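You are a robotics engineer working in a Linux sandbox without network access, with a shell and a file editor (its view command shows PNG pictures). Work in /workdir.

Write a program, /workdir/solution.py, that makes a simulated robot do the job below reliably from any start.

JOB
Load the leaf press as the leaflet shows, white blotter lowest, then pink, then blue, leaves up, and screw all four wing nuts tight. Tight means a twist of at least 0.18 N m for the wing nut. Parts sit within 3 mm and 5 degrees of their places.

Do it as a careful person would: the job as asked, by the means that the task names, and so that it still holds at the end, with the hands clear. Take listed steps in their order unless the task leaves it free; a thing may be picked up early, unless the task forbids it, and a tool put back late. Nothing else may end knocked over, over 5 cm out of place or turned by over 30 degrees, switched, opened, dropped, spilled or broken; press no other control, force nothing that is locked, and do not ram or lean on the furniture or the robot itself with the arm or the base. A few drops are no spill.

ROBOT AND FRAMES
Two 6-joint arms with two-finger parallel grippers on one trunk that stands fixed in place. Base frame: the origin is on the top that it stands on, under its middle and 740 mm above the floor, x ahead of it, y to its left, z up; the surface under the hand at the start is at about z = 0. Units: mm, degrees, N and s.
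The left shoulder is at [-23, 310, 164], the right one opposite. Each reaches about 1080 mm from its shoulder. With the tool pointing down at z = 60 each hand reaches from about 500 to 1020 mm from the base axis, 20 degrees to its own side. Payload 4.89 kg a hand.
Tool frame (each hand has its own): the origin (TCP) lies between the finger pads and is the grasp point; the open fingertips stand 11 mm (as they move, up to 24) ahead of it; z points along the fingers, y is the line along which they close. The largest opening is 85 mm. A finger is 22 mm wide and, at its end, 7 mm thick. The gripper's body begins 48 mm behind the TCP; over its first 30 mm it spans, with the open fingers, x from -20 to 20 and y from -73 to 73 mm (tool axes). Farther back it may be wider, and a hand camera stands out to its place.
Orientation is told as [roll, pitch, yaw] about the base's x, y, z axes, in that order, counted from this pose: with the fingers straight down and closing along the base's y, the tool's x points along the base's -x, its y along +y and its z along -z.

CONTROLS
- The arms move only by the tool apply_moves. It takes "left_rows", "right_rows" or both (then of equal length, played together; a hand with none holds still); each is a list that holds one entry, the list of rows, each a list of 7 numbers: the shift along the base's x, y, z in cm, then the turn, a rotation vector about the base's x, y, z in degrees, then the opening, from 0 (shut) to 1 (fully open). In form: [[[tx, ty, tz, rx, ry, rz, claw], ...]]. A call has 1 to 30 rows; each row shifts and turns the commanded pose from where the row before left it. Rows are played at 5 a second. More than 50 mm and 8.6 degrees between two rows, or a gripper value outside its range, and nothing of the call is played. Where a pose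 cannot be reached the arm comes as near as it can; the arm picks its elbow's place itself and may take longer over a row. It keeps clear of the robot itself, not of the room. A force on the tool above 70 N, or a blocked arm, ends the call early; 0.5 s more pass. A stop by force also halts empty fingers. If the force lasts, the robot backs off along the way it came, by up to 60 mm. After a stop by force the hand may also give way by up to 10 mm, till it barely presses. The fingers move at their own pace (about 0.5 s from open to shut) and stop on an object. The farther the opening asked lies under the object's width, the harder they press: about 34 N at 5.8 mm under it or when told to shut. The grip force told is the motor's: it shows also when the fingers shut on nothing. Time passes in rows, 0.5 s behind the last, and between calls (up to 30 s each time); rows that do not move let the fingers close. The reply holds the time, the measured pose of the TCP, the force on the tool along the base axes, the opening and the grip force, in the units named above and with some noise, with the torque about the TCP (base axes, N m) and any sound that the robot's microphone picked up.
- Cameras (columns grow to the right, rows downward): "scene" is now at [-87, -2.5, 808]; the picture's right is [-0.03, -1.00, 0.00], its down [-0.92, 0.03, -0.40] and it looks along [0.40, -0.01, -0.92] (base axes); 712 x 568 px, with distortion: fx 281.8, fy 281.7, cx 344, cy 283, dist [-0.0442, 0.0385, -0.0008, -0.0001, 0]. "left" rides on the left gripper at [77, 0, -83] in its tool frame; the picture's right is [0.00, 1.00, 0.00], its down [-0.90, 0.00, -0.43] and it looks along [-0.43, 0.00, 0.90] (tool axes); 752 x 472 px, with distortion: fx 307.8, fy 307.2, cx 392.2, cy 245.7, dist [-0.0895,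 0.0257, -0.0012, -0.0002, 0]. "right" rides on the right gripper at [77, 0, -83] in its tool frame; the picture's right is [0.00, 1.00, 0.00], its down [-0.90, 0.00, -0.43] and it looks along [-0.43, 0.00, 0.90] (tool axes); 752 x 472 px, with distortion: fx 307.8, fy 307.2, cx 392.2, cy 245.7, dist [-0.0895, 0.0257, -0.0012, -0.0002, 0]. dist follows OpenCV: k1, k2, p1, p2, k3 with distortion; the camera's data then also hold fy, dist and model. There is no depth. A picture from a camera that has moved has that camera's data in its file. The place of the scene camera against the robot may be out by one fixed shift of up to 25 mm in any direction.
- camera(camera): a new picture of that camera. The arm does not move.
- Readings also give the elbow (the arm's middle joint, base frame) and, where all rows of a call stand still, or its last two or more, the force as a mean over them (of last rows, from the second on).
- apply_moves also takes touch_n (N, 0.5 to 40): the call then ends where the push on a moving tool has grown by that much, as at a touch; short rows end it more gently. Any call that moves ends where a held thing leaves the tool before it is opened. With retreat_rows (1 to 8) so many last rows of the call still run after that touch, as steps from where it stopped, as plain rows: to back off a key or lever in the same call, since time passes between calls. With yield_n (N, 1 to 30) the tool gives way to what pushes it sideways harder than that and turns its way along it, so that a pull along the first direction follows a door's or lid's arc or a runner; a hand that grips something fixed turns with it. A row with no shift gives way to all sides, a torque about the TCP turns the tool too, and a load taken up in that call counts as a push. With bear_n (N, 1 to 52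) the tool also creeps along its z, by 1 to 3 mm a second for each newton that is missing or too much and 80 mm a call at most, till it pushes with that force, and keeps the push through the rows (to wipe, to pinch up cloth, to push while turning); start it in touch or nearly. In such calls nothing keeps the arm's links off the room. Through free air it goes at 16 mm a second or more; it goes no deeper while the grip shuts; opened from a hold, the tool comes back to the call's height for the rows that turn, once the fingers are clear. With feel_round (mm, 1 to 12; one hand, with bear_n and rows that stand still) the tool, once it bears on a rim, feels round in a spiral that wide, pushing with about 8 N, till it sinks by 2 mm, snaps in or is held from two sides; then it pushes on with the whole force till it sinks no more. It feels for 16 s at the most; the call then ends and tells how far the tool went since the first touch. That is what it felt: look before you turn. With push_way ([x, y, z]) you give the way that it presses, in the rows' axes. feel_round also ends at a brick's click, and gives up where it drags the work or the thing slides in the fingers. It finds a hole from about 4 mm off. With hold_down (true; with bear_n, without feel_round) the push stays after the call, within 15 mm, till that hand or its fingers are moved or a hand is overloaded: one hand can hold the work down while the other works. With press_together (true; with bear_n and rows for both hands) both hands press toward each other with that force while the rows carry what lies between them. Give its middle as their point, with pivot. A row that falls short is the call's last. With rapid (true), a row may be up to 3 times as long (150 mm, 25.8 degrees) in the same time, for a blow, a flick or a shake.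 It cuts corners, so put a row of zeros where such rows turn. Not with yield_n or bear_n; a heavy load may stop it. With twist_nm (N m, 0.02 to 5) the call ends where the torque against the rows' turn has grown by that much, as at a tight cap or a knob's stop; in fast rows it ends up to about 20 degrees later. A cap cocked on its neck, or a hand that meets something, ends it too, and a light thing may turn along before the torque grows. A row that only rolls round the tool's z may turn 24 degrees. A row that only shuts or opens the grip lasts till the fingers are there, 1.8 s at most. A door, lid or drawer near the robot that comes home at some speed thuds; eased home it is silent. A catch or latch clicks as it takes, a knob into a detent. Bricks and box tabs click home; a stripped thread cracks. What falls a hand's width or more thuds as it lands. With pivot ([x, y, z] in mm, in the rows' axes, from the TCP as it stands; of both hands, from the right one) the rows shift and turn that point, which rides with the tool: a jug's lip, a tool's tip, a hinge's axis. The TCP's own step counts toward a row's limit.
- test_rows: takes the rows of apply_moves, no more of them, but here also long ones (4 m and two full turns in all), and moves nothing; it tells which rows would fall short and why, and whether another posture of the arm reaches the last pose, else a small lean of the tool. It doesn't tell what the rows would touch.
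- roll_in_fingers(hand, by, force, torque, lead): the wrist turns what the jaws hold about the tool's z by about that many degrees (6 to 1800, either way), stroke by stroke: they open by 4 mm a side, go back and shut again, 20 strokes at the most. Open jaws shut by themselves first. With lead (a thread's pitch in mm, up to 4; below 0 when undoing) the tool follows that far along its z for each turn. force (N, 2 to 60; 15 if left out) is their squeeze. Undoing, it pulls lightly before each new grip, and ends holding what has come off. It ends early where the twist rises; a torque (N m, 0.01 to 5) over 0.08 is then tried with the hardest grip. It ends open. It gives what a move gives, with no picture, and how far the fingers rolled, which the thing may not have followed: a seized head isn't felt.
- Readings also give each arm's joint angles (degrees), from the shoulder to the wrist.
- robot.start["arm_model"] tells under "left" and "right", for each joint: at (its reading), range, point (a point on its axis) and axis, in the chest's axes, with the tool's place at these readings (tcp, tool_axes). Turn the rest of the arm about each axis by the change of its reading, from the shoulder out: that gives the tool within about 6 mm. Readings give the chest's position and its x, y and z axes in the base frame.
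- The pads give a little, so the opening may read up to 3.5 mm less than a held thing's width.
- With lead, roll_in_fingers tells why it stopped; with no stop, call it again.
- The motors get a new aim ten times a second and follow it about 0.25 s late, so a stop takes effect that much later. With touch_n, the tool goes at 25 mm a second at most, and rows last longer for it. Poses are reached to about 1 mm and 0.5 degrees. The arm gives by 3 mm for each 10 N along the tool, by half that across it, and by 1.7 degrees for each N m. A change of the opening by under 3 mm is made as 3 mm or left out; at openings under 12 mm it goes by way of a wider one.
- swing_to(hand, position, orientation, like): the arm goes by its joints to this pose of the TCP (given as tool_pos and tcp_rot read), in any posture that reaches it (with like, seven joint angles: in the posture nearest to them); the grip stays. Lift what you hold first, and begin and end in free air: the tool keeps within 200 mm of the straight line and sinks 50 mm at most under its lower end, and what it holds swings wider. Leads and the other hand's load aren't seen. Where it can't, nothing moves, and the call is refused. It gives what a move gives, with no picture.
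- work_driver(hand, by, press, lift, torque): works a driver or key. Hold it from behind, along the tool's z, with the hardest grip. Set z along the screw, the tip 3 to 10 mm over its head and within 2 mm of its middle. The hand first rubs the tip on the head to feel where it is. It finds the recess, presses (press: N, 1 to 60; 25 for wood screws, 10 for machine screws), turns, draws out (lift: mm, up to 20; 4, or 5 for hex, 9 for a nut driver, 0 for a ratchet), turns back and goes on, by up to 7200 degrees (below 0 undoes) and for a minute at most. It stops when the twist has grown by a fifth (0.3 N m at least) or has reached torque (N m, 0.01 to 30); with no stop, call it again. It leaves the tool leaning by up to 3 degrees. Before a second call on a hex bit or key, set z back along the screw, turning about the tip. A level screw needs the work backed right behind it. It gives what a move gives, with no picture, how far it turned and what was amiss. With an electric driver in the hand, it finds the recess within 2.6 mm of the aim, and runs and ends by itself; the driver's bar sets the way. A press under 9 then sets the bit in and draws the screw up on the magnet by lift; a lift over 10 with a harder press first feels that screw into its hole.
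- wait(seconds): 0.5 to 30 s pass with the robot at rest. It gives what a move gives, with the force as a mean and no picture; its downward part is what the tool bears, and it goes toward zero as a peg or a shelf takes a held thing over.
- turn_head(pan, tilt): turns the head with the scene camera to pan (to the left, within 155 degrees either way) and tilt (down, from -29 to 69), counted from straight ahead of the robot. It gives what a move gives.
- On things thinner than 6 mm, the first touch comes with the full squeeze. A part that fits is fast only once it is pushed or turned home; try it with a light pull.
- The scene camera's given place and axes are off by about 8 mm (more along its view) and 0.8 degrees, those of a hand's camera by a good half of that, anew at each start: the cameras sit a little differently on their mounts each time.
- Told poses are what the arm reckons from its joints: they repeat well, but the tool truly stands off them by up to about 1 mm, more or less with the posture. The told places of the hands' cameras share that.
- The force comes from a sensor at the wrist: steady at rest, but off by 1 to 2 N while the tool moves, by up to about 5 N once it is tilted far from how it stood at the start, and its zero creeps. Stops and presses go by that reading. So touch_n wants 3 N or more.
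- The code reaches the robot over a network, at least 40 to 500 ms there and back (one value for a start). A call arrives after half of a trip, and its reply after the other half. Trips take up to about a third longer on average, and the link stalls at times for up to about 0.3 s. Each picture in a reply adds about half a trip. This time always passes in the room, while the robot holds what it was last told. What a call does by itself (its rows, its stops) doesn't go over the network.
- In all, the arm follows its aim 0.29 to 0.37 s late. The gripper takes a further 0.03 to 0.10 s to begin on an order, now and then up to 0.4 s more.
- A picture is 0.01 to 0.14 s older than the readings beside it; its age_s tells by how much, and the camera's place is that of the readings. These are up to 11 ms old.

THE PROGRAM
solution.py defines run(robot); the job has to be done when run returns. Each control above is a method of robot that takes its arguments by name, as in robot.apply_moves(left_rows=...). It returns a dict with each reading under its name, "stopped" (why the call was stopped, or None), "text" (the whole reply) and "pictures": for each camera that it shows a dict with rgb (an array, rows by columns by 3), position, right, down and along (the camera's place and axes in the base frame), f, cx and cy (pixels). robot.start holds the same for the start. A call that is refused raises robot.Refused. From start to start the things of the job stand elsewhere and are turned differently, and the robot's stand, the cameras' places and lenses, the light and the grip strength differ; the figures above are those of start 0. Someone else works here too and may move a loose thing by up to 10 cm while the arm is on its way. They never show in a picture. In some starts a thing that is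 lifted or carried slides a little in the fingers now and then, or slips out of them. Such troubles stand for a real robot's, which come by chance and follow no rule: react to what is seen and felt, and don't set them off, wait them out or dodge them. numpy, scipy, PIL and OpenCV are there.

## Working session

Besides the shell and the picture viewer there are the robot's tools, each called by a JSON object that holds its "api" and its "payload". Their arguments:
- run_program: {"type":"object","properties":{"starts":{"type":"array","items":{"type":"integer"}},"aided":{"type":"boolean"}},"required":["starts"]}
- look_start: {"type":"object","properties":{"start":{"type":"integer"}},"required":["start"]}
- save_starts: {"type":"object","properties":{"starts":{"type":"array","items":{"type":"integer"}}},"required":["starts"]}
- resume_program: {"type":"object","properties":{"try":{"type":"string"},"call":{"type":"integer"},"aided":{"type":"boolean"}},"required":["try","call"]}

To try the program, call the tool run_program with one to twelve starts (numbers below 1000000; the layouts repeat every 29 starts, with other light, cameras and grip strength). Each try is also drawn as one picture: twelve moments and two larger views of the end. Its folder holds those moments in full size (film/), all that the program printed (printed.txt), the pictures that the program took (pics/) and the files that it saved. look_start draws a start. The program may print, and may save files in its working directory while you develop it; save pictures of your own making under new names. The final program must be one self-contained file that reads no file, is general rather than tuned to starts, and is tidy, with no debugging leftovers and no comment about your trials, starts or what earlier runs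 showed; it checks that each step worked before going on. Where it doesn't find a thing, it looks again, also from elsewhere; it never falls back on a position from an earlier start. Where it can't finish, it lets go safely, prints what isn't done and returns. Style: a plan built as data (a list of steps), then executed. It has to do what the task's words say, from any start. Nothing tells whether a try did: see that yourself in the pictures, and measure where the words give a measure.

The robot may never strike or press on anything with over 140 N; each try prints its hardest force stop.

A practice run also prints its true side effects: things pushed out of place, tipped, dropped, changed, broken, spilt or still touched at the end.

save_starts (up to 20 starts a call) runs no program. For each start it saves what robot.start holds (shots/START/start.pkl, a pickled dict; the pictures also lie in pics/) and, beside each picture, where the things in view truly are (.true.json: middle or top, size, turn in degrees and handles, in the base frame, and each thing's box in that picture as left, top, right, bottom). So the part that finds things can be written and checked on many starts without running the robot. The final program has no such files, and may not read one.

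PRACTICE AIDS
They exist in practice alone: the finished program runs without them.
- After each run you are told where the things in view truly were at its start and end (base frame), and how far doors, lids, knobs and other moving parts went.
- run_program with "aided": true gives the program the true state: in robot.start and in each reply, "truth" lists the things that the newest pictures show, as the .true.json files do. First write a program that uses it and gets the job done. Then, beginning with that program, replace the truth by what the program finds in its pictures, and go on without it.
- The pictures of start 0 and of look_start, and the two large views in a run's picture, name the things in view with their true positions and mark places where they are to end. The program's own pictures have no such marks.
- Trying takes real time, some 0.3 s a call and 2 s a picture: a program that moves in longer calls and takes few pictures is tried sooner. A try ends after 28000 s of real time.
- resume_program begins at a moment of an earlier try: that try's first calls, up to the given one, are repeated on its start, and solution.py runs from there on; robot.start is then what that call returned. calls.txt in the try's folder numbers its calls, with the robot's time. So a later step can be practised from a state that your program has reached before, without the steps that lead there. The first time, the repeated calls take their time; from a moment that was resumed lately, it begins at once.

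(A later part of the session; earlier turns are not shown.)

```bash
cd /workdir && cat src/00_head* src/10_arm* src/20_motion*
```

```text
"""Load the leaf press as the leaflet shows and screw its four wing nuts tight.

The job is the list PLAN at the end of this file.  Above it stand, in this order: geometry, the
arms' kinematics and clearance, motion, vision, and the skills that the plan's steps use.
Lengths are in mm and angles in degrees; a pose is a 4 x 4 matrix in the robot's base frame.
"""
import copy
import itertools
from collections import Counter
from contextlib import contextmanager, suppress
from dataclasses import dataclass, field, replace

import cv2
import numpy as np
from scipy import ndimage
from scipy.optimize import least_squares
from scipy.spatial.transform import Rotation


class Trouble(Exception):
    """Something did not work; the step may be tried again."""


# ---------------------------------------------------------------------------------- geometry

X, Y, Z = np.eye(3)
FINGERS_DOWN = np.diag([-1.0, 1.0, -1.0, 1.0])


def shift(x=0.0, y=0.0, z=0.0):
    pose = np.eye(4)
    pose[:3, 3] = x, y, z
    return pose


def turn(vector):
    """The pose that turns by a rotation vector."""
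    pose = np.eye(4)
    pose[:3, :3] = Rotation.from_rotvec(vector, degrees=True).as_matrix()
    return pose


def nudge(step):
    """The pose of a shift (three numbers) and a rotation vector (three more)."""
    return shift(*step[:3]) @ turn(step[3:6])


def flat(x, y, z, yaw):
    return shift(x, y, z) @ turn(Z * yaw)


def pointing(yaw, lean=0.0):
    """Tool axes that lean about the closing line; a lean over 0 has the camera on the upper side."""
    return turn(Z * yaw) @ turn(Y * lean) @ FINGERS_DOWN


def inverse(pose):
    return np.linalg.inv(pose)


def apply(pose, points):
    return np.asarray(points, float) @ pose[:3, :3].T + pose[:3, 3]


def between(start, end):
    """The shift and the rotation vector, in base axes, that lead from one pose to another."""
    spin = Rotation.from_matrix(end[:3, :3] @ start[:3, :3].T).as_rotvec(degrees=True)
    return end[:3, 3] - start[:3, 3], spin


def gap(start, end):
    """Distance and angle between two poses."""
    return tuple(np.linalg.norm(part) for part in between(start, end))


def yaw_of(pose):
    return np.degrees(np.arctan2(pose[1, 0], pose[0, 0]))


def tilt_of(pose):
    return np.degrees(np.arccos(np.clip(pose[2, 2], -1, 1)))


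def wrap(angle, period=360.0):
    return (angle + period / 2) % period - period / 2


def nearest_half_turn(pose, like):
    return min((pose @ turn(Z * half) for half in (0, 180)), key=lambda turned: gap(turned, like)[1])


def unit(vectors):
    return vectors / np.maximum(np.linalg.norm(vectors, axis=-1, keepdims=True), 1e-9)


def segment_distance(points, starts, ends):
    """Distances from points (..., n, 3) to segments (..., m, 3), as (..., n, m)."""
    along = (ends - starts)[..., None, :, :]
    offset = points[..., :, None, :] - starts[..., None, :, :]
    share = (offset * along).sum(-1) / np.maximum((along * along).sum(-1), 1e-9)
    return np.linalg.norm(offset - np.clip(share, 0, 1)[..., None] * along, axis=-1)


def box_distance(points, boxes):
    """Signed distance from points (..., 3) to the nearest of the boxes (middle pose, size)."""
    nearest = np.full(points.shape[:-1], 1e3)
    for middle, size in boxes:
        out = np.abs((points - middle[:3, 3]) @ middle[:3, :3]) - np.asarray(size) / 2
        nearest = np.minimum(nearest, np.linalg.norm(np.maximum(out, 0), axis=-1) + np.minimum(out.max(-1), 0))
    return nearest


# ------------------------------------------------------------------- kinematics and clearance

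FULL_OPENING = 85.0
FINGER_WIDTH, FINGER_THICKNESS = 22.0, 7.5
CAMERA_BODY = (83.0, 0.0, -98.0)
GUARD, SAFE_GUARD = 10.0, 42.0      # the robot keeps a gap between its own links that lies between these
TRAVEL_FLOOR = 78.0     # nothing on the table stands this high
MAST = [((0, 0, 0), (0, 0, 25), 45 + 12), ((60, 8, 94), (-70, 8, 94), 16), ((60, -8, 94), (-70, -8, 94), 16),
        ((0, 0, 30), (0, 0, 90), 32), ((0, 0, 100), (-100, 0, 810), 18)]
LEAFLET_FOOT, LEAFLET_SLOPE, LEAFLET_TOP, BACK_WALL = 535.0, 0.45, 280.0, 715.0


def tip_reach(opening):
    """How far the fingertips stand ahead of the TCP; they swing on links of 57.5 mm."""
    return np.sqrt(57.5 ** 2 - (opening / 2 - 5.5) ** 2) - 33.0


def fingertips(opening):
    """Tool-frame points on the ends of the fingers."""
    return np.array([(x, sign * (opening / 2 + y), tip_reach(opening)) for sign in (-1, 1)
                     for x in np.linspace(-0.5, 0.5, 4) * FINGER_WIDTH for y in (0, FINGER_THICKNESS)])


def hand_balls(opening):
    """Balls (tool-frame middle, radius) that cover the gripper and its camera."""
    tip, side = tip_reach(opening), opening / 2
    balls = [((0, 0, z), 39) for z in (-200, -170, -140, -112)]
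    balls += [((0, y, -68), 21) for y in (-52, -26, 0, 26, 52)]
    balls += [(CAMERA_BODY, 21), ((55, 0, -108), 12), ((-44, 0, -96), 19), ((-44, 0, -116), 19)]
    for sign, x in itertools.product((-1, 1), (-1, 1)):
        balls += [((7.2 * x, sign * (side + 3.8), tip - back), 3.8) for back in (3.8, 10, 17)]
        balls += [((4 * x, sign * (side + 7), tip - 9), 3.8)]
        balls += [((5 * x, sign * (side + 7), tip - back), 7) for back in (19, 30, 41)]
        balls += [((7 * x, sign * (side + 18), tip - 54), 13)]
    return np.array([middle for middle, _ in balls], float), np.array([radius for _, radius in balls], float)


class Arm:
    """One arm: its latest readings, its kinematics and the shape of its links.

    Joint vectors hold the six joints that move: pan, shoulder, elbow and three at the wrist.
    """
    MOVING = [0, 1, 3, 4, 5, 6]

    def __init__(self, name, start):
        model = start["arm_model"][name]
        point, axis = np.array(model["point"], float), np.array(model["axis"], float)
        self.name = name
        self.side = np.sign(axis[0, 2])
        self.root = point[0] + start["chest position"]
        self.limits = np.array(model["range"], float)[self.MOVING]
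        across = self.side * axis[1]
        self.shoulder_out = (point[1] - point[0]) @ across
        self.wrist_out = (point[5] - point[0]) @ across
        self.upper, self.fore = (np.linalg.norm(np.cross(point[j] - point[i], across)) for i, j in ((1, 3), (3, 4)))
        self.knuckle = abs((point[6] - point[5]) @ axis[5])
        self.hand = abs((model["tcp"] - point[5]) @ axis[6])
        self.eye = np.eye(4)        # the camera's true pose in its told one
        self.grey = None            # the table's tint in this camera
        self.calibrated = False
        self.read(start)
        self.asked = self.opening
        self.held = None
        self.parking = None

    def read(self, reply):
        def told(key):
            return np.array(reply[f"{self.name}_{key}"], float)
        self.pose = shift(*told("tool_pos")) @ FINGERS_DOWN
        self.pose[:3, :3] = Rotation.from_euler("xyz", told("tcp_rot"), degrees=True).as_matrix() @ self.pose[:3, :3]
        self.joints = told("joint angles")[self.MOVING]
        self.force, self.torque = told("wrist_force"), told("wrist_torque")
        self.opening, self.squeeze = float(told("grip_width")), float(told("grip_force"))

    def load(self):
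        """Tool-frame points of what the hand holds."""
        return None if self.held is None else self.held.outline()

    def has_lost(self):
        """Whether the fingers have closed farther than what they held would let them."""
        return self.held is not None and self.opening < self.held.width - 2.5

    def chain(self, joints):
        """Tool poses and link capsules (start, end, radius) for joint vectors (n, 6)."""
        pan, lift, elbow, pitch, swing, roll = np.radians(np.atleast_2d(joints)).T[..., None]
        ahead = np.cos(self.side * pan) * X + np.sin(self.side * pan) * Y
        out = self.side * np.cross(Z, ahead)

        def ray(angle):
            return np.sin(angle) * ahead + np.cos(angle) * Z
        root = self.root + 0 * ahead
        bend = root + self.upper * ray(lift)
        wrist = bend + self.fore * ray(lift + elbow)
        knuckle = ray(lift + elbow - pitch + np.pi / 2)
        neck = wrist + self.wrist_out * out + self.knuckle * knuckle
        z = np.cos(swing) * out + np.sin(swing) * ray(lift + elbow - pitch + np.pi)
        x = -np.cos(roll) * knuckle - np.sin(self.side * roll) * np.cross(z, knuckle)
        poses = np.tile(np.eye(4), (len(z), 1, 1))
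        poses[:, :3] = np.stack([x, np.cross(z, x), z, neck + self.hand * z], -1)
        shoulder = root + self.shoulder_out * out
        links = [(root * (1, 1, 0), root * (1, 1, 0) + 30 * Z, 75), (root - 100 * Z, root + 20 * Z, 60),
                 (root + 38 * out, root + 158 * out, 60), (shoulder, shoulder + 400 * ray(lift), 50),
                 (bend + 27 * out, bend + 147 * out, 55), (bend + 7 * out, wrist + 7 * out, 38),
                 (wrist - 13 * out, wrist + 127 * out, 48), (neck - 110 * knuckle, neck + 10 * knuckle, 46),
                 (neck - 20 * z, neck + 130 * z, 40)]
        return poses, links

    def solve(self, pose):
        """The joints that give a tool pose, in the elbow-up posture, or None."""
        x, z = pose[:3, 0], pose[:3, 2]
        neck = pose[:3, 3] - self.hand * z - self.root
        radius = np.hypot(neck[0], neck[1])
        if radius < self.wrist_out + 10:
            return None
        bearing = np.arctan2(neck[1], neck[0]) - self.side * np.arcsin(self.wrist_out / radius)
        ahead = np.array([np.cos(bearing), np.sin(bearing), 0])
        swing = np.arccos(np.clip(self.side * (z[1] * ahead[0] - z[0] * ahead[1]), -1, 1))
        slope = np.arctan2(-z[2], z @ ahead)
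        knuckle = np.sin(slope) * ahead + np.cos(slope) * Z
        wrist = neck - self.knuckle * knuckle
        joints = self.fold(self.side * bearing, wrist @ ahead, wrist[2], slope, swing,
                           self.side * np.arctan2(np.cross(x, knuckle) @ z, -x @ knuckle))
        joints[0] = wrap(joints[0])
        inside = np.all((joints > self.limits[:, 0] + 2) & (joints < self.limits[:, 1] - 2))
        return joints if inside and joints[2] > 10 and 12 < joints[4] < 168 else None

    def fold(self, pan, reach, height, slope, swing, roll):
        """Joints from the wrist's place in the arm's plane and the hand's angles (in radians)."""
        cosine = np.clip((reach ** 2 + height ** 2 - self.upper ** 2 - self.fore ** 2)
                         / (2 * self.upper * self.fore), -1, 1)
        elbow = np.arccos(cosine)
        lift = np.arctan2(reach, height) - np.arctan2(self.fore * np.sin(elbow), self.upper + self.fore * cosine)
        return np.degrees(np.stack([pan, lift, elbow, lift + elbow + np.pi / 2 - slope, swing, roll], -1))

    def to_course(self, joints):
        """Coordinates in which a straight line is a level arc round the arm's foot."""
        pan, lift, elbow, pitch, swing, roll = np.radians(joints)
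        slope = lift + elbow - pitch + np.pi / 2
        reach = self.upper * np.sin(lift) + self.fore * np.sin(lift + elbow)
        return np.array([pan, reach, self.chain(joints)[0][0, 2, 3], slope, swing, roll])

    def from_course(self, course):
        pan, reach, height, slope, swing, roll = np.transpose(course)
        height = height - self.root[2] + self.hand * np.sin(swing) * np.sin(slope) - self.knuckle * np.cos(slope)
        return self.fold(pan, reach, height, slope, swing, roll)

    def balls(self, joints, opening):
        """Balls that cover all that moves: middles (n, m, 3), radii, and the link of each."""
        poses, links = self.chain(joints)
        middles, radii, owners = [], [], []
        for index, count in ((2, 3), (3, 8), (4, 3), (5, 9), (6, 4), (7, 4), (8, 2)):
            start, end, radius = links[index]
            for share in np.linspace(0, 1 if index < 8 else 0.3, count):
                middles.append(start + share * (end - start))
                radii.append(radius)
                owners.append(index)
        points, sizes = hand_balls(opening)
        hand = np.einsum("nij,mj->nmi", poses[:, :3, :3], points) + poses[:, None, :3, 3]
        return (np.concatenate([np.stack(middles, 1), hand], 1), np.concatenate([radii, sizes]),
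                np.array(owners + [9] * len(sizes)), poses, links)

    def capsules(self, joints):
        """The whole arm at one joint vector as an obstacle: starts, ends, radii."""
        poses, links = self.chain(joints)
        parts = [(start[0], end[0], radius) for start, end, radius in links]
        parts += [(*apply(poses[0], ends), radius) for ends, radius in (
            ([(0, -55, -68), (0, 55, -68)], 22), ([(0, -50, -60), (0, -47, 5)], 14),
            ([(0, 50, -60), (0, 47, 5)], 14), ([(-45, 0, -105), CAMERA_BODY], 21))]
        return [np.array(column, float) for column in zip(*parts)]

    def clearance(self, joints, opening, other, boxes=(), load=None, guard=GUARD):
        """Free room, at each joint vector, towards the robot itself and towards the room.

        other: the other arm's capsules, if it counts.  load: tool-frame points of what the hand holds.
        """
        middles, radii, owners, poses, links = self.balls(joints, opening)
        if load is not None:
            carried = np.einsum("nij,mj->nmi", poses[:, :3, :3], load) + poses[:, None, :3, 3]
            middles = np.concatenate([middles, carried], 1)
            radii = np.concatenate([radii, np.zeros(len(load))])
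            owners = np.concatenate([owners, np.full(len(load), 9)])
        coarse = (radii > 3.9) | (radii == 0)
        outer = coarse & (owners >= 6)

        def room_to(chosen, starts, ends, sizes):
            return (segment_distance(middles[:, chosen], starts, ends) - sizes - radii[chosen, None]).min((1, 2))
        starts, ends = (np.stack([link[i] for link in links[:4]], 1) for i in (0, 1))
        own = np.minimum.reduce([
            room_to(outer, starts, ends, np.array([link[2] for link in links[:4]])) - guard,
            room_to(coarse, *other) - guard if other else np.full(len(poses), 1e3),
            room_to(coarse, *(np.array(column, float) for column in zip(*MAST))) - max(5, guard - 20)])
        behind = (LEAFLET_FOOT + LEAFLET_SLOPE * middles[..., 2] - middles[..., 0]) / np.hypot(1, LEAFLET_SLOPE)
        before = np.minimum(np.maximum(behind, middles[..., 2] - LEAFLET_TOP), BACK_WALL - middles[..., 0])
        own = np.minimum(own, (before - radii).min(1))
        low = owners >= 5
        free = np.minimum(middles[:, low, 2], box_distance(middles[:, low], boxes)) - radii[low]
        return own, free, radii[low]


# ------------------------------------------------------------------------------------ motion

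ROW_SHIFT, ROW_TURN, ROW_ROLL, CALL_ROWS = 42.0, 8.0, 22.0, 30
PARK_PANS = (100, 135, 165, 70)


class OutOfReach(Trouble):
    """The arm cannot get to a pose."""


def straight(start, end, step=ROW_SHIFT, angle=ROW_TURN):
    """Poses from one pose (left out) to another."""
    move, spin = between(start, end)
    count = int(max(1, np.ceil(np.linalg.norm(move) / step), np.ceil(np.linalg.norm(spin) / angle)))
    poses = []
    for share in np.arange(1, count + 1) / count:
        pose = turn(spin * share) @ start
        pose[:3, 3] = start[:3, 3] + move * share
        poses.append(pose)
    return poses


def thinned(start, poses, step=ROW_SHIFT, angle=ROW_TURN):
    """The fewest of these closely spaced poses that keep each row within its limits."""
    kept = [start]
    for pose, following in zip(poses, poses[1:]):
        distance, degrees = gap(kept[-1], following)
        if distance > step or degrees > angle:
            kept.append(pose)
    return kept[1:] + list(poses[-1:])


def rolled(start, angle, step=ROW_ROLL):
    """Poses that roll the tool about its own axis; with the fingers down, an angle over 0 is clockwise."""
    return [start @ turn(Z * part) for part in np.linspace(0, angle, int(np.ceil(abs(angle) / step)) + 1)[1:]]


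def rows_of(start, poses, opening):
    claw = float(np.clip(opening / FULL_OPENING, 0, 1))
    steps = [between(a, b) for a, b in zip([start] + poses, poses)]
    return [[*map(float, move / 10), *map(float, spin), claw] for move, spin in steps]


class Rig:
    """The robot: moves its arms along clear ways and takes its pictures."""

    def __init__(self, robot):
        self.robot = robot
        self.arms = [Arm(name, robot.start) for name in ("left", "right")]
        self.reply = robot.start

    def other(self, arm):
        return self.arms[arm is self.arms[0]]

    def note(self, reply):
        self.reply = reply
        for arm in self.arms:
            arm.read(reply)
        return reply["stopped"]

    def play(self, arm, poses, opening=None, rest=0, **options):
        """Play poses as rows, then rest for some; tells why the robot stopped early, or None."""
        arm.asked = arm.asked if opening is None else opening
        poses = list(poses) or [arm.pose]
        rows = rows_of(arm.pose, poses + poses[-1:] * rest, arm.asked)
        for first in range(0, len(rows), CALL_ROWS):
            stopped = self.note(self.robot.apply_moves(
                **{arm.name + "_rows": [rows[first:first + CALL_ROWS]]}, **options))
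            if stopped and 'as was asked' not in stopped: log('stopped:', stopped[:120], arm.opening, arm.squeeze)
            if arm.has_lost():
                raise Trouble(f"the {arm.held.kind.name} slipped out of the {arm.name} hand")
            if stopped:
                return stopped
        return None

    def follow(self, arm, poses, opening=None, rest=1, **options):
        """Play poses that should meet nothing."""
        stopped = self.play(arm, poses, opening, rest, **options)
        if not stopped and poses and 3 < gap(arm.pose, poses[-1])[0] < 12:    # it was still pressing at first
            stopped = self.play(arm, straight(arm.pose, poses[-1]), rest=1)
        if stopped:
            raise Trouble(f"the {arm.name} hand was {stopped}")
        distance, degrees = gap(arm.pose, poses[-1]) if poses else (0, 0)
        if distance > 3 or degrees > 2:
            why_short(self, arm, poses[-1])
            raise OutOfReach(f"the {arm.name} hand fell short")

    # -- finding ways

    def lifted(self, arm, pose, opening, load=None):
        """The pose straight above from which the hand can travel over everything on the table."""
        points, radii = hand_balls(opening)
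        lowest = (apply(pose, points)[:, 2] - radii).min()
        if load is not None:
            lowest = min(lowest, apply(pose, load)[:, 2].min())
        return shift(z=max(0.0, TRAVEL_FLOOR + 4 - lowest)) @ pose

    def routes(self, arm, start, end, opening):
        """Lists of closely spaced poses from one joint vector to another, clear of robot and room."""
        other, load = self.other(arm).capsules(self.other(arm).joints), arm.load()

        def room(joints):
            own, free, _ = arm.clearance(joints, opening, other, load=load)
            return own, free.min(1) - TRAVEL_FLOOR
        own, free = room(np.array([start, end]))
        needed = np.minimum(own - 1, 27), np.minimum(free - 1, 0)
        first, last = arm.to_course(start), arm.to_course(end)
        scale = np.array([700, 1, 1, 320, 320, 300])

        def attempt(corners):
            line = np.concatenate([np.linspace(a, b, int(np.linalg.norm((b - a) * scale) / 8) + 2)[1:]
                                   for a, b in zip(corners, corners[1:])])
            joints = arm.from_course(line)
            if np.any(joints < arm.limits[:, 0] + 1) or np.any(joints > arm.limits[:, 1] - 1) or joints[:, 2].min() < 8:
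                return None
            spaced = np.arange(0, len(joints), 2)
            for have, (at_start, at_end) in zip(room(joints[spaced]), needed):
                if np.any(have < min(at_start, at_end)):
                    return None
            return list(arm.chain(joints)[0])

        def detours():
            yield []
            for more, rise in sorted(itertools.product((0, 60, -60, 130, -130, 220), (0, 60, 140, 260)),
                                     key=lambda pair: abs(pair[0]) + pair[1]):
                reach = min(first[1], last[1]) + more
                yield [np.array([c[0], reach, c[2] + rise, *c[3:]]) for c in (first, last)]
            chance = np.random.default_rng(0)
            for attempt_number in range(150):
                shares = np.sort(chance.uniform(0, 1, 1 + attempt_number % 2))
                yield [first + share * (last - first) + chance.normal(0, 1, 6) * (0.25, 110, 0, 0.3, 0.3, 0.6)
                       + (0, 30, chance.uniform(0, 280), 0, 0, 0) for share in shares]
        return filter(None, (attempt([first, *vias, last]) for vias in detours()))

    def agrees(self, arm, poses):
        """Ask the robot whether it can take a hand through these poses."""
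        rows = rows_of(arm.pose, poses[::-len(poses) // CALL_ROWS][::-1], arm.asked)
        return "fall short" not in self.robot.test_rows(**{arm.name + "_rows": [rows]})["text"]

    def way(self, arm, pose, opening):
        """Poses that take a hand up, over and down again to a pose."""
        opening = max(opening, arm.opening)
        above = [self.lifted(arm, place, opening, arm.load()) for place in (arm.pose, pose)]
        start, end = map(arm.solve, above)
        goal = arm.solve(pose)
        if goal is None or arm.clearance(goal, opening, None)[1].min() < 0:
            end = None
        if start is None or gap(arm.pose, above[0])[0] < 1:
            start, above[0] = arm.joints, arm.pose
        for over in itertools.islice([] if end is None else self.routes(arm, start, end, opening), 4):
            poses = [arm.pose]
            for leg in (straight(arm.pose, above[0], 10), over, straight(above[1], pose, 10)):
                if any(gap(poses[-1], step)[0] > 0.5 or gap(poses[-1], step)[1] > 0.3 for step in leg):
                    poses += thinned(poses[-1], leg) + leg[-1:]
            if self.agrees(arm, poses):
                return poses[1:-1]
        raise OutOfReach(f"there is no clear way for the {arm.name} hand")

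    def travel(self, arm, pose, opening=None, rest=2):
        """Take the hand to a pose by way of the travelling height, with the other arm out of the way."""
        opening = arm.asked if opening is None else opening
        self.make_room(arm, [pose], opening)
        self.cross(arm, pose, opening, rest)

    def lift(self, arm):
        """Raise the hand to the travelling height."""
        above = self.lifted(arm, arm.pose, arm.opening, arm.load())
        if gap(arm.pose, above)[0] > 8:
            self.follow(arm, straight(arm.pose, above, 25), rest=0)

    def disengage(self, arm):
        """Raise the hand, and where the robot itself leaves it little room there, move it to where there is more."""
        with suppress(OutOfReach):
            self.lift(arm)
        other, above = self.other(arm), self.lifted(arm, arm.pose, arm.opening, arm.load())
        ranked = []
        for aside in [np.zeros(3), *circle(20, 0, 8), *circle(50, 0, 8), *circle(90, 20, 8)]:
            if (joints := arm.solve(shift(*aside) @ above)) is not None:
                room = arm.clearance(joints, arm.opening, other.capsules(other.joints), load=arm.load())[0][0]
                ranked.append((np.linalg.norm(aside) / 5 - min(room, 15), shift(*aside) @ above))
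        for _, pose in sorted(ranked, key=lambda entry: entry[0]):
            if gap(arm.pose, pose)[0] < 9:
                return
            if self.agrees(arm, straight(arm.pose, pose, 10)):
                arm.parking = None
                return self.follow(arm, straight(arm.pose, pose, 10), touch_n=8)

    def cross(self, arm, pose, opening, rest):
        if abs(opening - arm.asked) > 2:
            self.lift(arm)
        self.follow(arm, self.way(arm, pose, opening), opening, rest)

    def settle(self, arm, pose):
        """Mend what is left of a move.  The arm goes in steps of 1 mm and half a degree, so by whole steps."""
        for _ in range(3):
            move, spin = (size * np.rint(left / size) * (np.abs(left) > 0.62 * size)
                          for left, size in zip(between(arm.pose, pose), (1.0, 0.5)))
            if not move.any() and not spin.any():
                break
            goal = turn(spin) @ arm.pose
            goal[:3, 3] = arm.pose[:3, 3] + move
            self.follow(arm, straight(arm.pose, goal, 10, 4))

    def trim(self, arm, pose, point):
        """Lean the hand a little, so that a point of the tool's frame lies right over its place in that pose."""
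        now = apply(arm.pose, point)
        lever, miss = now - arm.pose[:3, 3], (apply(pose, point) - now) * (1, 1, 0)
        spin = np.clip(np.rint(2 * np.degrees(np.cross(lever, miss)) / (lever @ lever)) / 2, -1, 1) * (1, 1, 0)
        if spin.any():
            goal = turn(spin) @ arm.pose
            goal[:3, 3] = arm.pose[:3, 3]
            self.follow(arm, [goal])

    # -- keeping the idle arm out of the way

    @staticmethod
    def parked(arm, pan):
        return arm.from_course([np.radians(-pan), 300.0, 300.0, np.pi / 2, np.pi / 2, 0.0])

    def best_parking(self, arm, joints, opening, guard=GUARD):
        """The other arm's parking angle that leaves room for these joints, and that room."""
        other = self.other(arm)
        pans = sorted(PARK_PANS, key=lambda pan: pan != other.parking)
        if np.linalg.norm(arm.chain(joints)[0][:, :2, 3] - other.root[:2], axis=1).min() > 520:
            pans = pans[:1]
        rooms = [arm.clearance(joints, opening, other.capsules(self.parked(other, pan)), guard=guard)[0].min()
                 for pan in pans]
        return next((pan, room) for pan, room in zip(pans, rooms) if room >= min(max(rooms), 50 - guard) - 3)

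    def make_room(self, arm, poses, opening):
        """Park the other arm so that a hand can be lowered to each of these poses."""
        joints = [arm.solve(place) for pose in poses for place in (pose, self.lifted(arm, pose, opening))]
        if any(q is None for q in joints):
            raise OutOfReach(f"out of the {arm.name} hand's reach")
        self.park(self.other(arm), self.best_parking(arm, np.array(joints), opening)[0])
        arm.parking = None

    def park(self, arm, pan=PARK_PANS[0]):
        if arm.parking != pan:
            joints = self.parked(arm, pan)
            joints[5] = np.clip(arm.joints[5], -60, 60)
            self.cross(arm, arm.chain(joints)[0][0], arm.asked, 0)
            arm.parking = pan
```

```bash
cd /workdir && cat src/30_parts* src/50_bench*
```

```text
# --------------------------------------------------------------------------------- the parts
# A part's frame lies in the middle of its underside, z up; it is gripped along its y.

BASE_TOP, STOP_TOP, STUD_TOP = 14.0, 47.0, 68.0
STUDS = [(50.0, 33.0), (-50.0, -33.0), (50.0, -33.0), (-50.0, 33.0)]
STOP_HOLES = [(86.0, 0.0), (-86.0, 0.0)]
BOARD_TOP, RISER_TOP, HOLDER_TOP = 6.0, 14.0, 20.0
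BOSS_TOP, WING_THICKNESS, PITCH = 9.4, 2.7, 1.0     # of a wing nut


@dataclass(frozen=True)
class Colour:
    """A stretch of hues (log red/green, log blue/green) and of log brightness, against the table's."""
    first: tuple
    last: tuple
    spread: float
    light: tuple
    shaded: "Colour" = None

    def likeness(self, tint):
        first, along = np.array(self.first), np.subtract(self.last, self.first)
        offset = tint[..., :2] - first
        offset -= np.clip(offset @ along / (along @ along), 0, 1)[..., None] * along
        offset[..., 1] /= np.hypot(1, 0.03 * np.exp(-tint[..., 1] - tint[..., 2]) / self.spread)   # dim blue is unsure
        off_light = tint[..., 2] - np.clip(tint[..., 2], *self.light)
        likeness = 1 / (1 + ((offset ** 2).sum(-1) / self.spread ** 2 + (off_light / 0.2) ** 2) ** 2)
        return likeness if self.shaded is None else np.maximum(likeness, self.shaded.likeness(tint))


PINE = Colour((0.12, -0.14), (0.21, -0.33), 0.055, (-0.45, 1.2))
KRAFT = Colour((0.24, -0.26), (0.30, -0.38), 0.06, (-0.6, 0.7))
WALNUT = Colour((0.17, -0.05), (0.42, -0.36), 0.075, (-2.0, -0.2), Colour((0.25, -0.3), (0.35, -0.45), 0.08, (-2.0, -1.0)))
BRASS = Colour((0.15, -0.52), (0.32, -1.5), 0.2, (-1.8, 1.2))
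WHITE = Colour((0.0, 0.0), (0.05, -0.03), 0.07, (0.1, 1.3))
PINK = Colour((0.24, 0.08), (0.36, 0.02), 0.09, (-0.4, 1.0))
BLUE = Colour((-0.18, 0.16), (-0.26, 0.24), 0.08, (0.0, 1.0))
GREEN = Colour((-0.28, -0.22), (-0.48, -0.38), 0.10, (-1.2, 0.4))
STEEL = Colour((-0.04, -0.02), (0.10, 0.10), 0.10, (-0.5, 1.3), Colour((-0.05, -0.15), (0.10, 0.10), 0.10, (-1.6, -0.5)))
FELT = Colour((-0.14, 0.13), (-0.20, 0.26), 0.08, (-1.5, -0.1))
TABLE = Colour((-0.04, -0.04), (0.02, 0.03), 0.07, (-0.8, 0.3))


def circle(radius, z, count=24, middle=(0, 0)):
    angles = np.arange(count) * 2 * np.pi / count
    return np.stack([middle[0] + radius * np.cos(angles), middle[1] + radius * np.sin(angles),
                     np.full(count, float(z))], 1)


def corners(size):
    return np.array(list(itertools.product((-0.5, 0.5), (-0.5, 0.5), (0, 1)))) * size


def rim(length, width, z, spacing):
    """Edge samples (point, outward direction, whether the part's colour lies inside) of a rectangle."""
    samples = []
    for out, side, across, along in ((X, Y, length, width), (Y, X, width, length)):
        count = int(np.clip(along / spacing, 10, 36))
        for sign, place in itertools.product((-1, 1), np.linspace(2 - along / 2, along / 2 - 2, count)):
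            samples.append([*(sign * across / 2 * out + place * side + z * Z), *(sign * out), 1])
    return samples


def ring(radius, z, middle=(0, 0), hole=False, count=14, coloured=1):
    """Edge samples of a disc or of a hole."""
    return [[*point, *((-1 if hole else 1) * out), coloured]
            for point, out in zip(circle(radius, z, count, middle), circle(1, 0, count))]


@dataclass(frozen=True)
class Grip:
    """A way to pinch a part: at a point of it, along one of its axes."""
    point: tuple
    width: float
    dip: float              # how far under the point the fingertips should reach
    least: float            # and how far they must
    axis: tuple = (0, 1, 0)
    cost: float = 0.0
    level: bool = False     # the fingers close on a level line, however the part is turned
    slants: tuple = (0, 0.4)    # between which the sine of the axis's slope must lie
    spare: float = 11.0     # how much wider the fingers are as they come
    corners: bool = False   # down on the floor, only the corners of leaning pads get a hold
    rough: bool = False     # it only serves to bring a stray part to a clear spot


@dataclass(eq=False)
class Kind:
    """A sort of part: its size, its looks, the ways in which it can lie and be gripped."""
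    name: str
    size: tuple
    colour: Colour
    grips: list = field(default_factory=list)
    edges: list = field(default_factory=list)       # samples on its top; without them its outline is used
    marks: list = field(default_factory=list)       # samples on its top that add to its outline
    pieces: list = None                             # convex pieces, as corner points
    rests: list = None                              # attitude on a level support, and period of its yaw
    support: float = RISER_TOP                      # the height on which it is laid out
    wobble: float = 1.0                             # how far off its attitude it tends to lie
    drop: float = 3.0                               # how far over its seat it may be let go
    pinch: float = 5.0                              # how far under its width the fingers are told to go
    rims: tuple = (STUD_TOP,)                       # the heights on which it may catch on its way to its seat
    slack: float = 3.0                              # how far over its seat it may seem to be when it is there
    rocks: float = 0.0                              # the tilt from which it rocks upright by itself
    open_below: bool = False                        # its outline has no lower end
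    sunk: float = 0.0                               # how much of it may be hidden while it stands
    wall: float = 0.0                               # how deep a wall under its top's edges looks like the top
    snug: bool = False                              # it fits its seat so closely that it may need a nudge
    play: tuple = (0.4, 1.5, 1.0)                   # by how much it tends to turn as the fingers close

    def __post_init__(self):
        self.edges, self.marks = (np.array(samples, float).reshape(-1, 7) for samples in (self.edges, self.marks))
        self.pieces = self.pieces or [corners(self.size)]
        self.rests = self.rests or [(np.eye(4), 180)]
        self.middle = shift(z=self.size[2] / 2)
        self.round = self.rests[0][1] == 0
        self.large = self.size[0] > 50

    def points(self):
        return np.concatenate(self.pieces)

    def bearings(self):
        """Closely spaced points on which it may rest."""
        if not self.large:
            return self.points()
        x, y = (np.linspace(-side / 2, side / 2, int(side / 5) + 2) for side in self.size[:2])
        return np.array(list(itertools.product(x, y, [0])))

    def lodgings(self, levels):
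        """How it may be found (rest, height): as it is laid out, or in any rest on one of the levels."""
        rests = range(len(self.rests))
        laid_out = {(rest, self.support) for rest in rests[:1 if self.sunk else None]}
        return sorted(laid_out | set(itertools.product(rests, levels)))

    def stagings(self, pose):
        """The attitudes in which it can be set down, from this pose.  Let go half raised, it rocks into its rest."""
        attitudes = [attitude for attitude, _ in self.rests[1 if self.sunk else 0:2]]
        if self.large:
            roll = np.degrees(np.arctan2(pose[2, 1], pose[2, 2]))
            spin = X * (roll if abs(roll) < 36 else 52 * np.sign(roll))
        else:
            spin = -Y * np.sign(pose[2, 0]) * np.clip(tilt_of(pose) - 76, 0, self.rocks)
        edge = np.sign(np.cross(spin, Z)) * self.size / 2
        return [attitudes[0] @ shift(*edge) @ turn(spin) @ shift(*-edge), *attitudes[1:]]

    def settled(self, pose):
        """How it comes to lie when it is let go in this pose."""
        if tilt_of(pose) > 60:
            return pose
        lowest = min(self.points(), key=lambda point: apply(pose, point)[2])
        return flat(*apply(pose, lowest), yaw_of(pose)) @ shift(*-lowest[:2])

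    def variants(self, pose):
        """Poses that are easily taken for this one: a nut on its side may have rolled on one wing or tipped on both."""
        if not self.rocks or tilt_of(pose) < 45:
            return [pose]
        heading = flat(*(pose @ self.middle)[:3, 3], np.degrees(np.arctan2(pose[1, 2], pose[0, 2])))
        return [pose] + [heading @ turn(Y * tip) @ turn(Z * roll) @ inverse(self.middle)
                         for tip, roll in ((90, 0), (90, 18), (90, -18), (119, 0))]

    def look(self, pose):
        """The kind as it shows in this pose, unless it is held."""
        if self.large and tilt_of(pose) > 10:
            return replace(self, edges=[])
        if not self.sunk or tilt_of(pose) > 45:
            return self
        return replace(self, pieces=[np.maximum(piece, (-99, -99, self.sunk)) for piece in self.pieces], open_below=True)


def face_grips(places, edge, thickness, dip):
    """Grips on the faces of a flat part that stands on one of its long sides."""
    return [Grip((x, y, thickness / 2), thickness, dip, 1.0, (0, 0, 1), 60 + abs(x), True, (0, 0.84), 24.0, rough=True)
            for x in places for y in (edge, -edge)]


def sheet(name, thickness, colour):
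    dip, places = max(thickness / 2 + 1.5, 8 - thickness / 2), (0, 28, -28, 58, -58)
    grips = [Grip((x, 0, thickness / 2), 58.0, dip, 0.3, cost=2 * abs(x)) for x in places]
    grips += [replace(grip, cost=grip.cost / 2, level=True, slants=(0.04, 0.62), rough=True) for grip in grips]
    return Kind(name, (161.0, 58.0, thickness), colour, grips + face_grips(places, 22, thickness, 6),
                rim(161.0, 58.0, thickness, 4), pinch=3.0, drop=8.0, rims=(STUD_TOP, STOP_TOP))


def on_side(angle, middle, height):
    """The attitude of a part that has fallen over towards x, with its middle at a height."""
    return shift(z=height) @ turn(angle * Y) @ shift(z=-middle)


def drum(*rings):
    return np.concatenate([circle(radius, z) for radius, z in rings])


def wing(sign):
    outline = [(5.0, 2.3), (11.1, 4.1), (16.0, 10.2), (16.0, 16.2), (12.9, 18.3), (8.6, 16.4), (5.0, 9.7)]
    return np.array([(x, sign * y, z) for y, z in outline for x in (-WING_THICKNESS / 2, WING_THICKNESS / 2)])


BASE = Kind("press base", (204.0, 104.0, BASE_TOP), PINE, support=0.0, wobble=0.3, edges=(
    rim(204.0, 103.4, BASE_TOP, 5)
    + [s for hole in STOP_HOLES for s in ring(4.47, BASE_TOP, hole, hole=True)]
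    + [s for stud in STUDS for s in ring(1.95, STUD_TOP + 0.3, stud, count=10, coloured=0)]))
WHITE_BLOTTER = sheet("white blotter", 3.0, WHITE)
PINK_BLOTTER = sheet("pink blotter", 3.0, PINK)
BLUE_BLOTTER = sheet("blue blotter", 3.0, BLUE)
CARD = sheet("drying card", 4.0, KRAFT)
PLATE = sheet("pressing plate", 9.0, GREEN)
BATTEN = Kind("clamp batten", (92.0, 22.0, 12.0), WALNUT,
              [Grip((x, 0, 6.0), 22.0, 4.5, -1.5, cost=2 * abs(x)) for x in (0, 26, -26)]
              + face_grips((0, 26, -26), 6, 12.0, 4),
              rim(91.6, 21.6, 12.0, 3) + [s for x in (-33, 33) for s in ring(3.9, 12.0, (x, 0), hole=True)],
              support=BOARD_TOP / 2, wobble=6.0)
WASHER = Kind("washer", (18.0, 18.0, 2.0), STEEL, [Grip((0, 0, 1.0), 18.0, 5.0, -1.0, level=True, corners=True)],
              ring(9.05, 2.0, count=40) + ring(3.25, 2.0, hole=True, count=18),
              pieces=[drum((9, 0), (9, 2))], rests=[(np.eye(4), 0)], drop=6.0, snug=True, play=(5.0, 0.2, 1.0))
STOP = Kind("end stop", (8.0, 8.0, 44.0), WALNUT,
            [Grip((0, 0, z), 8.0, 8.0, 1.5, cost=35 - z, level=True, rough=z < 35) for z in (35, 22, 9)],
            support=7.0, wobble=2.0, drop=0.0, sunk=14.0, rims=(BASE_TOP,), slack=5.0, snug=True,
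            pieces=[drum((3, 0), (4, 1), (4, 43), (3, 44))], rests=[(np.eye(4), 0), (on_side(90, 22, 4), 180)])
NUT = Kind("wing nut", (13.0, 32.0, 18.2), BRASS,
           [Grip((0, 0, 13.2), 32.0, 6.0, 0.0, level=True),
            Grip((0, 0, 8.7), 17.4, 5.0, -0.2, axis=(0, 0, 1), cost=25)],
           support=BOARD_TOP / 2, wobble=8.0, slack=2.5, rocks=28.0, play=(0.4, 1.5, 6.0),
           marks=ring(2.9, BOSS_TOP, hole=True, count=24),
           pieces=[drum((6.7, 0), (5.35, BOSS_TOP)), wing(1), wing(-1)],
           rests=[(np.eye(4), 180), (on_side(90, 9.1, 6.5), 360), (on_side(119, 9.1, 5.9), 360)])

# ---------------------------------------------------------------- what is known of the table

@dataclass(eq=False)
class Part:
    kind: Kind
    pose: np.ndarray        # in the base frame; in the tool's while a hand holds it
    width: float = 0.0      # between the fingers that hold it
    origin: object = None   # the tool's pose when it took the part
    strayed: bool = False   # it no longer lies as it was laid out

    def outline(self):
        return apply(self.pose, np.concatenate([corners(np.multiply(self.kind.size, (share, 1, 1)))
                                                for share in (1, 0.5, 0)]))

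    def moved(self, frame):
        return Part(self.kind, frame @ self.pose)

    def middle(self):
        return (self.pose @ self.kind.middle)[:3, 3]

    def box(self, margin=0.0):
        return self.pose @ self.kind.middle, np.add(self.kind.size, 2 * margin)

    def stands(self):
        """Boxes round the ribs, pin or holder on which the part is laid out."""
        x, y, z = self.pose[:3, 3]
        if self.kind is STOP:
            return [(shift(x, y, HOLDER_TOP / 2), (50, 50, HOLDER_TOP))]
        places = [] if self.kind.support != RISER_TOP else (-48, 48) if self.kind.large else (0,)
        size = (11, 41, RISER_TOP) if self.kind.large else (9, 9, RISER_TOP)
        return [(flat(x, y, RISER_TOP / 2 - 1, yaw_of(self.pose)) @ shift(x=place), size) for place in places]


class Bench:
    """The parts that were found, those that are built in, and a map of the table under them."""
    CELL = 3.0

    def __init__(self):
        self.press = None
        self.loose = []
        self.built = []         # their poses are in the press's frame
        self.stands = []
        self.limits = (-60, -900), (LEAFLET_FOOT, 900)      # between which a part can have strayed
        self.missed = {}        # where a part of a kind was last seen before it went missing
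        self.cells = plane_grid((250, 0), (330, 870), self.CELL, BOARD_TOP / 2)
        self.sums = np.full((3, *self.cells.shape[:2]), 1e-6)      # felt, bare table, weight
        self.boards = np.zeros(self.cells.shape[:2])

    def stack(self, without=None):
        return [part.moved(self.press.pose) for part in self.built if part is not without]

    def built_at(self, kind, place):
        return next((part for part in self.built
                     if part.kind is kind and np.linalg.norm(part.pose[:2, 3] - place) < 5), None)

    def of_kind(self, kind):
        return [part for part in self.loose if part.kind is kind]

    def at_hand(self, kind):
        """The loose parts of a kind: first the strays, then the nearest to the press."""
        return sorted(self.of_kind(kind), key=lambda part: (not part.strayed, gap(part.pose, self.press.pose)[0]))

    def count(self, kind):
        return sum(part.kind is kind for part in self.loose + self.built)

    def lose(self, part):
        """Strike off a part that is not where it was."""
        self.loose = [other for other in self.loose if other is not part]
        self.missed[part.kind] = part.middle() * (1, 1, 0) + (0, 0, 10)

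    def boxes(self, without=None):
        """Everything that a hand has to keep clear of."""
        return ([part.box(1.0) for part in self.loose if part is not without] + self.stands
                + [part.box() for part in [self.press, *self.stack(without)]]
                + [(self.press.pose @ shift(x, y, STUD_TOP / 2), (6, 6, STUD_TOP)) for x, y in STUDS])

    def levels(self, place, reach):
        """The heights on which something dropped near a place may have come to lie."""
        levels = [BOARD_TOP / 2]
        for middle, size in self.boxes():
            top = middle[2, 3] + size[2] / 2
            if min(size[:2]) > 20 and box_distance(place, [(middle, size)]) < reach and top > min(levels) + 6:
                levels += [top] if all(abs(top - level) > 6 for level in levels) else []
        return levels

    def admits(self, part):
        """Whether a part that seems to be seen can be there; only one that has strayed may lie on others."""
        solid = [self.press, *self.stack()]
        for other in self.loose + solid:
            if overlap(part.kind, part.pose, other.kind, other.pose):
                distance, degrees = gap(part.pose, nearest_half_turn(other.pose, part.pose))
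                distinct = other.kind.large and (distance > 12 or degrees > 10)
                if not part.strayed or other.kind is part.kind and not distinct:
                    return False
        core = apply(part.pose @ part.kind.middle, corners(np.maximum(np.subtract(part.kind.size, 8), 0) * (1, 1, 0)))
        covers = [(middle, size - (6, 6, 0)) for middle, size in (other.box() for other in solid if other.kind.large)]
        buried = (self.floor(core, covers) - core[:, 2]).max() > 6
        within = np.all((self.limits[0] < part.middle()[:2]) & (part.middle()[:2] < self.limits[1]))
        return not part.strayed or within and abs(self.hover(part)) < 11 and not buried

    def hover(self, part):
        """How far a part seems to be over the floor or the stand that it is most likely to rest on."""
        points, support = apply(part.pose, part.kind.bearings()), part.kind.support
        lowest = points[:, 2].min()
        below = [box for box in self.boxes() if box[0][2, 3] < lowest]
        return min([(points[:, 2] - self.floor(points, below)).min()] + [lowest - support] * (support > BOARD_TOP), key=abs)

    def chart(self, picture):
        """Add what a picture shows of the felt boards and of the bare table; near views count most."""
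        weight = picture.shows(self.cells) * (300 / np.linalg.norm(self.cells - picture.pose[:3, 3], axis=-1)) ** 6
        tints = picture.tint(picture.colours(picture.project(self.cells)))
        self.sums += weight * np.stack([FELT.likeness(tints), TABLE.likeness(tints), np.ones_like(weight)])
        felt = ndimage.binary_opening(self.sums[0] > np.maximum(self.sums[1], 0.25 * self.sums[2]), np.ones((2, 2)))
        felt &= np.linalg.norm(self.cells, axis=-1) > 75
        patches, count = ndimage.label(ndimage.binary_dilation(felt, iterations=3))
        boards = np.zeros(felt.shape, np.uint8)
        for patch in range(1, count + 1):
            cells = np.argwhere(felt & (patches == patch))[:, ::-1]
            if len(cells) > 400:
                cv2.fillConvexPoly(boards, cv2.convexHull(np.int32(cells)), 1)
        self.boards = BOARD_TOP * boards

    def cell(self, points):
        """The row and the column of the map at each point."""
        cell = np.rint((points[..., 1::-1] - self.cells[0, 0, 1::-1]) / self.CELL).astype(int)
        return tuple(np.moveaxis(np.clip(cell, 0, np.array(self.boards.shape) - 1), -1, 0))

    def floor(self, points, boxes):
        """The height of whatever lies under each point."""
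        heights = self.boards[self.cell(points)]
        for middle, size in boxes:
            if np.abs(middle[:2, 3] - points[0, :2]).max() < max(size) + 100:
                level = np.column_stack([points[:, :2], np.full(len(points), middle[2, 3])])
                under = np.all(np.abs((level - middle[:3, 3]) @ middle[:3, :3]) < np.add(size, 1.0) / 2, axis=1)
                heights[under] = np.maximum(heights[under], middle[2, 3] + np.abs(middle[2, :3]) @ size / 2)
        return heights

    def clear_spots(self, kind, near, without=None):
        """For some spots of the bare table, the nearest to a point first, the level poses that leave room for a part."""
        boxes = self.boxes(without)
        sideways = [middle[1, 3] for middle, _ in boxes]
        x, y = self.cells[..., 0], self.cells[..., 1]
        bare = ndimage.median_filter(self.sums[1] / self.sums[2], 3) > 0.35
        bare &= (x > 60) & (x < LEAFLET_FOOT - 30) & (y > min(sideways) - 40) & (y < max(sideways) + 40)
        bare &= box_distance(self.cells, [(shift(z=BOARD_TOP / 2 - m[2, 3]) @ m, size) for m, size in boxes]) > 5
        radius = (kind.size[1] if kind.large else max(kind.size)) / 2 + 22
        room = ndimage.distance_transform_edt(bare & (self.boards == 0)) * self.CELL - radius
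        places, yaws = self.cells[room > 0][::3] * (1, 1, 0), np.arange(0, 360, 30)
        ends = circle((kind.size[0] - kind.size[1]) / 2 * kind.large, 0, len(yaws))
        rooms = np.minimum(*(room[self.cell(places[:, None] + sign * ends)] for sign in (1, -1)))
        spots = []
        for index in np.argsort(np.linalg.norm(places - near, axis=1) - 4 * np.clip(rooms, 0, 20).mean(1)):
            if rooms[index].max() > 0 and all(np.linalg.norm(places[index] - other[0][:3, 3]) > 70 for other in spots):
                spots.append([flat(*places[index], yaw) for yaw in yaws[rooms[index] > 0]])
        return spots[:6]
```

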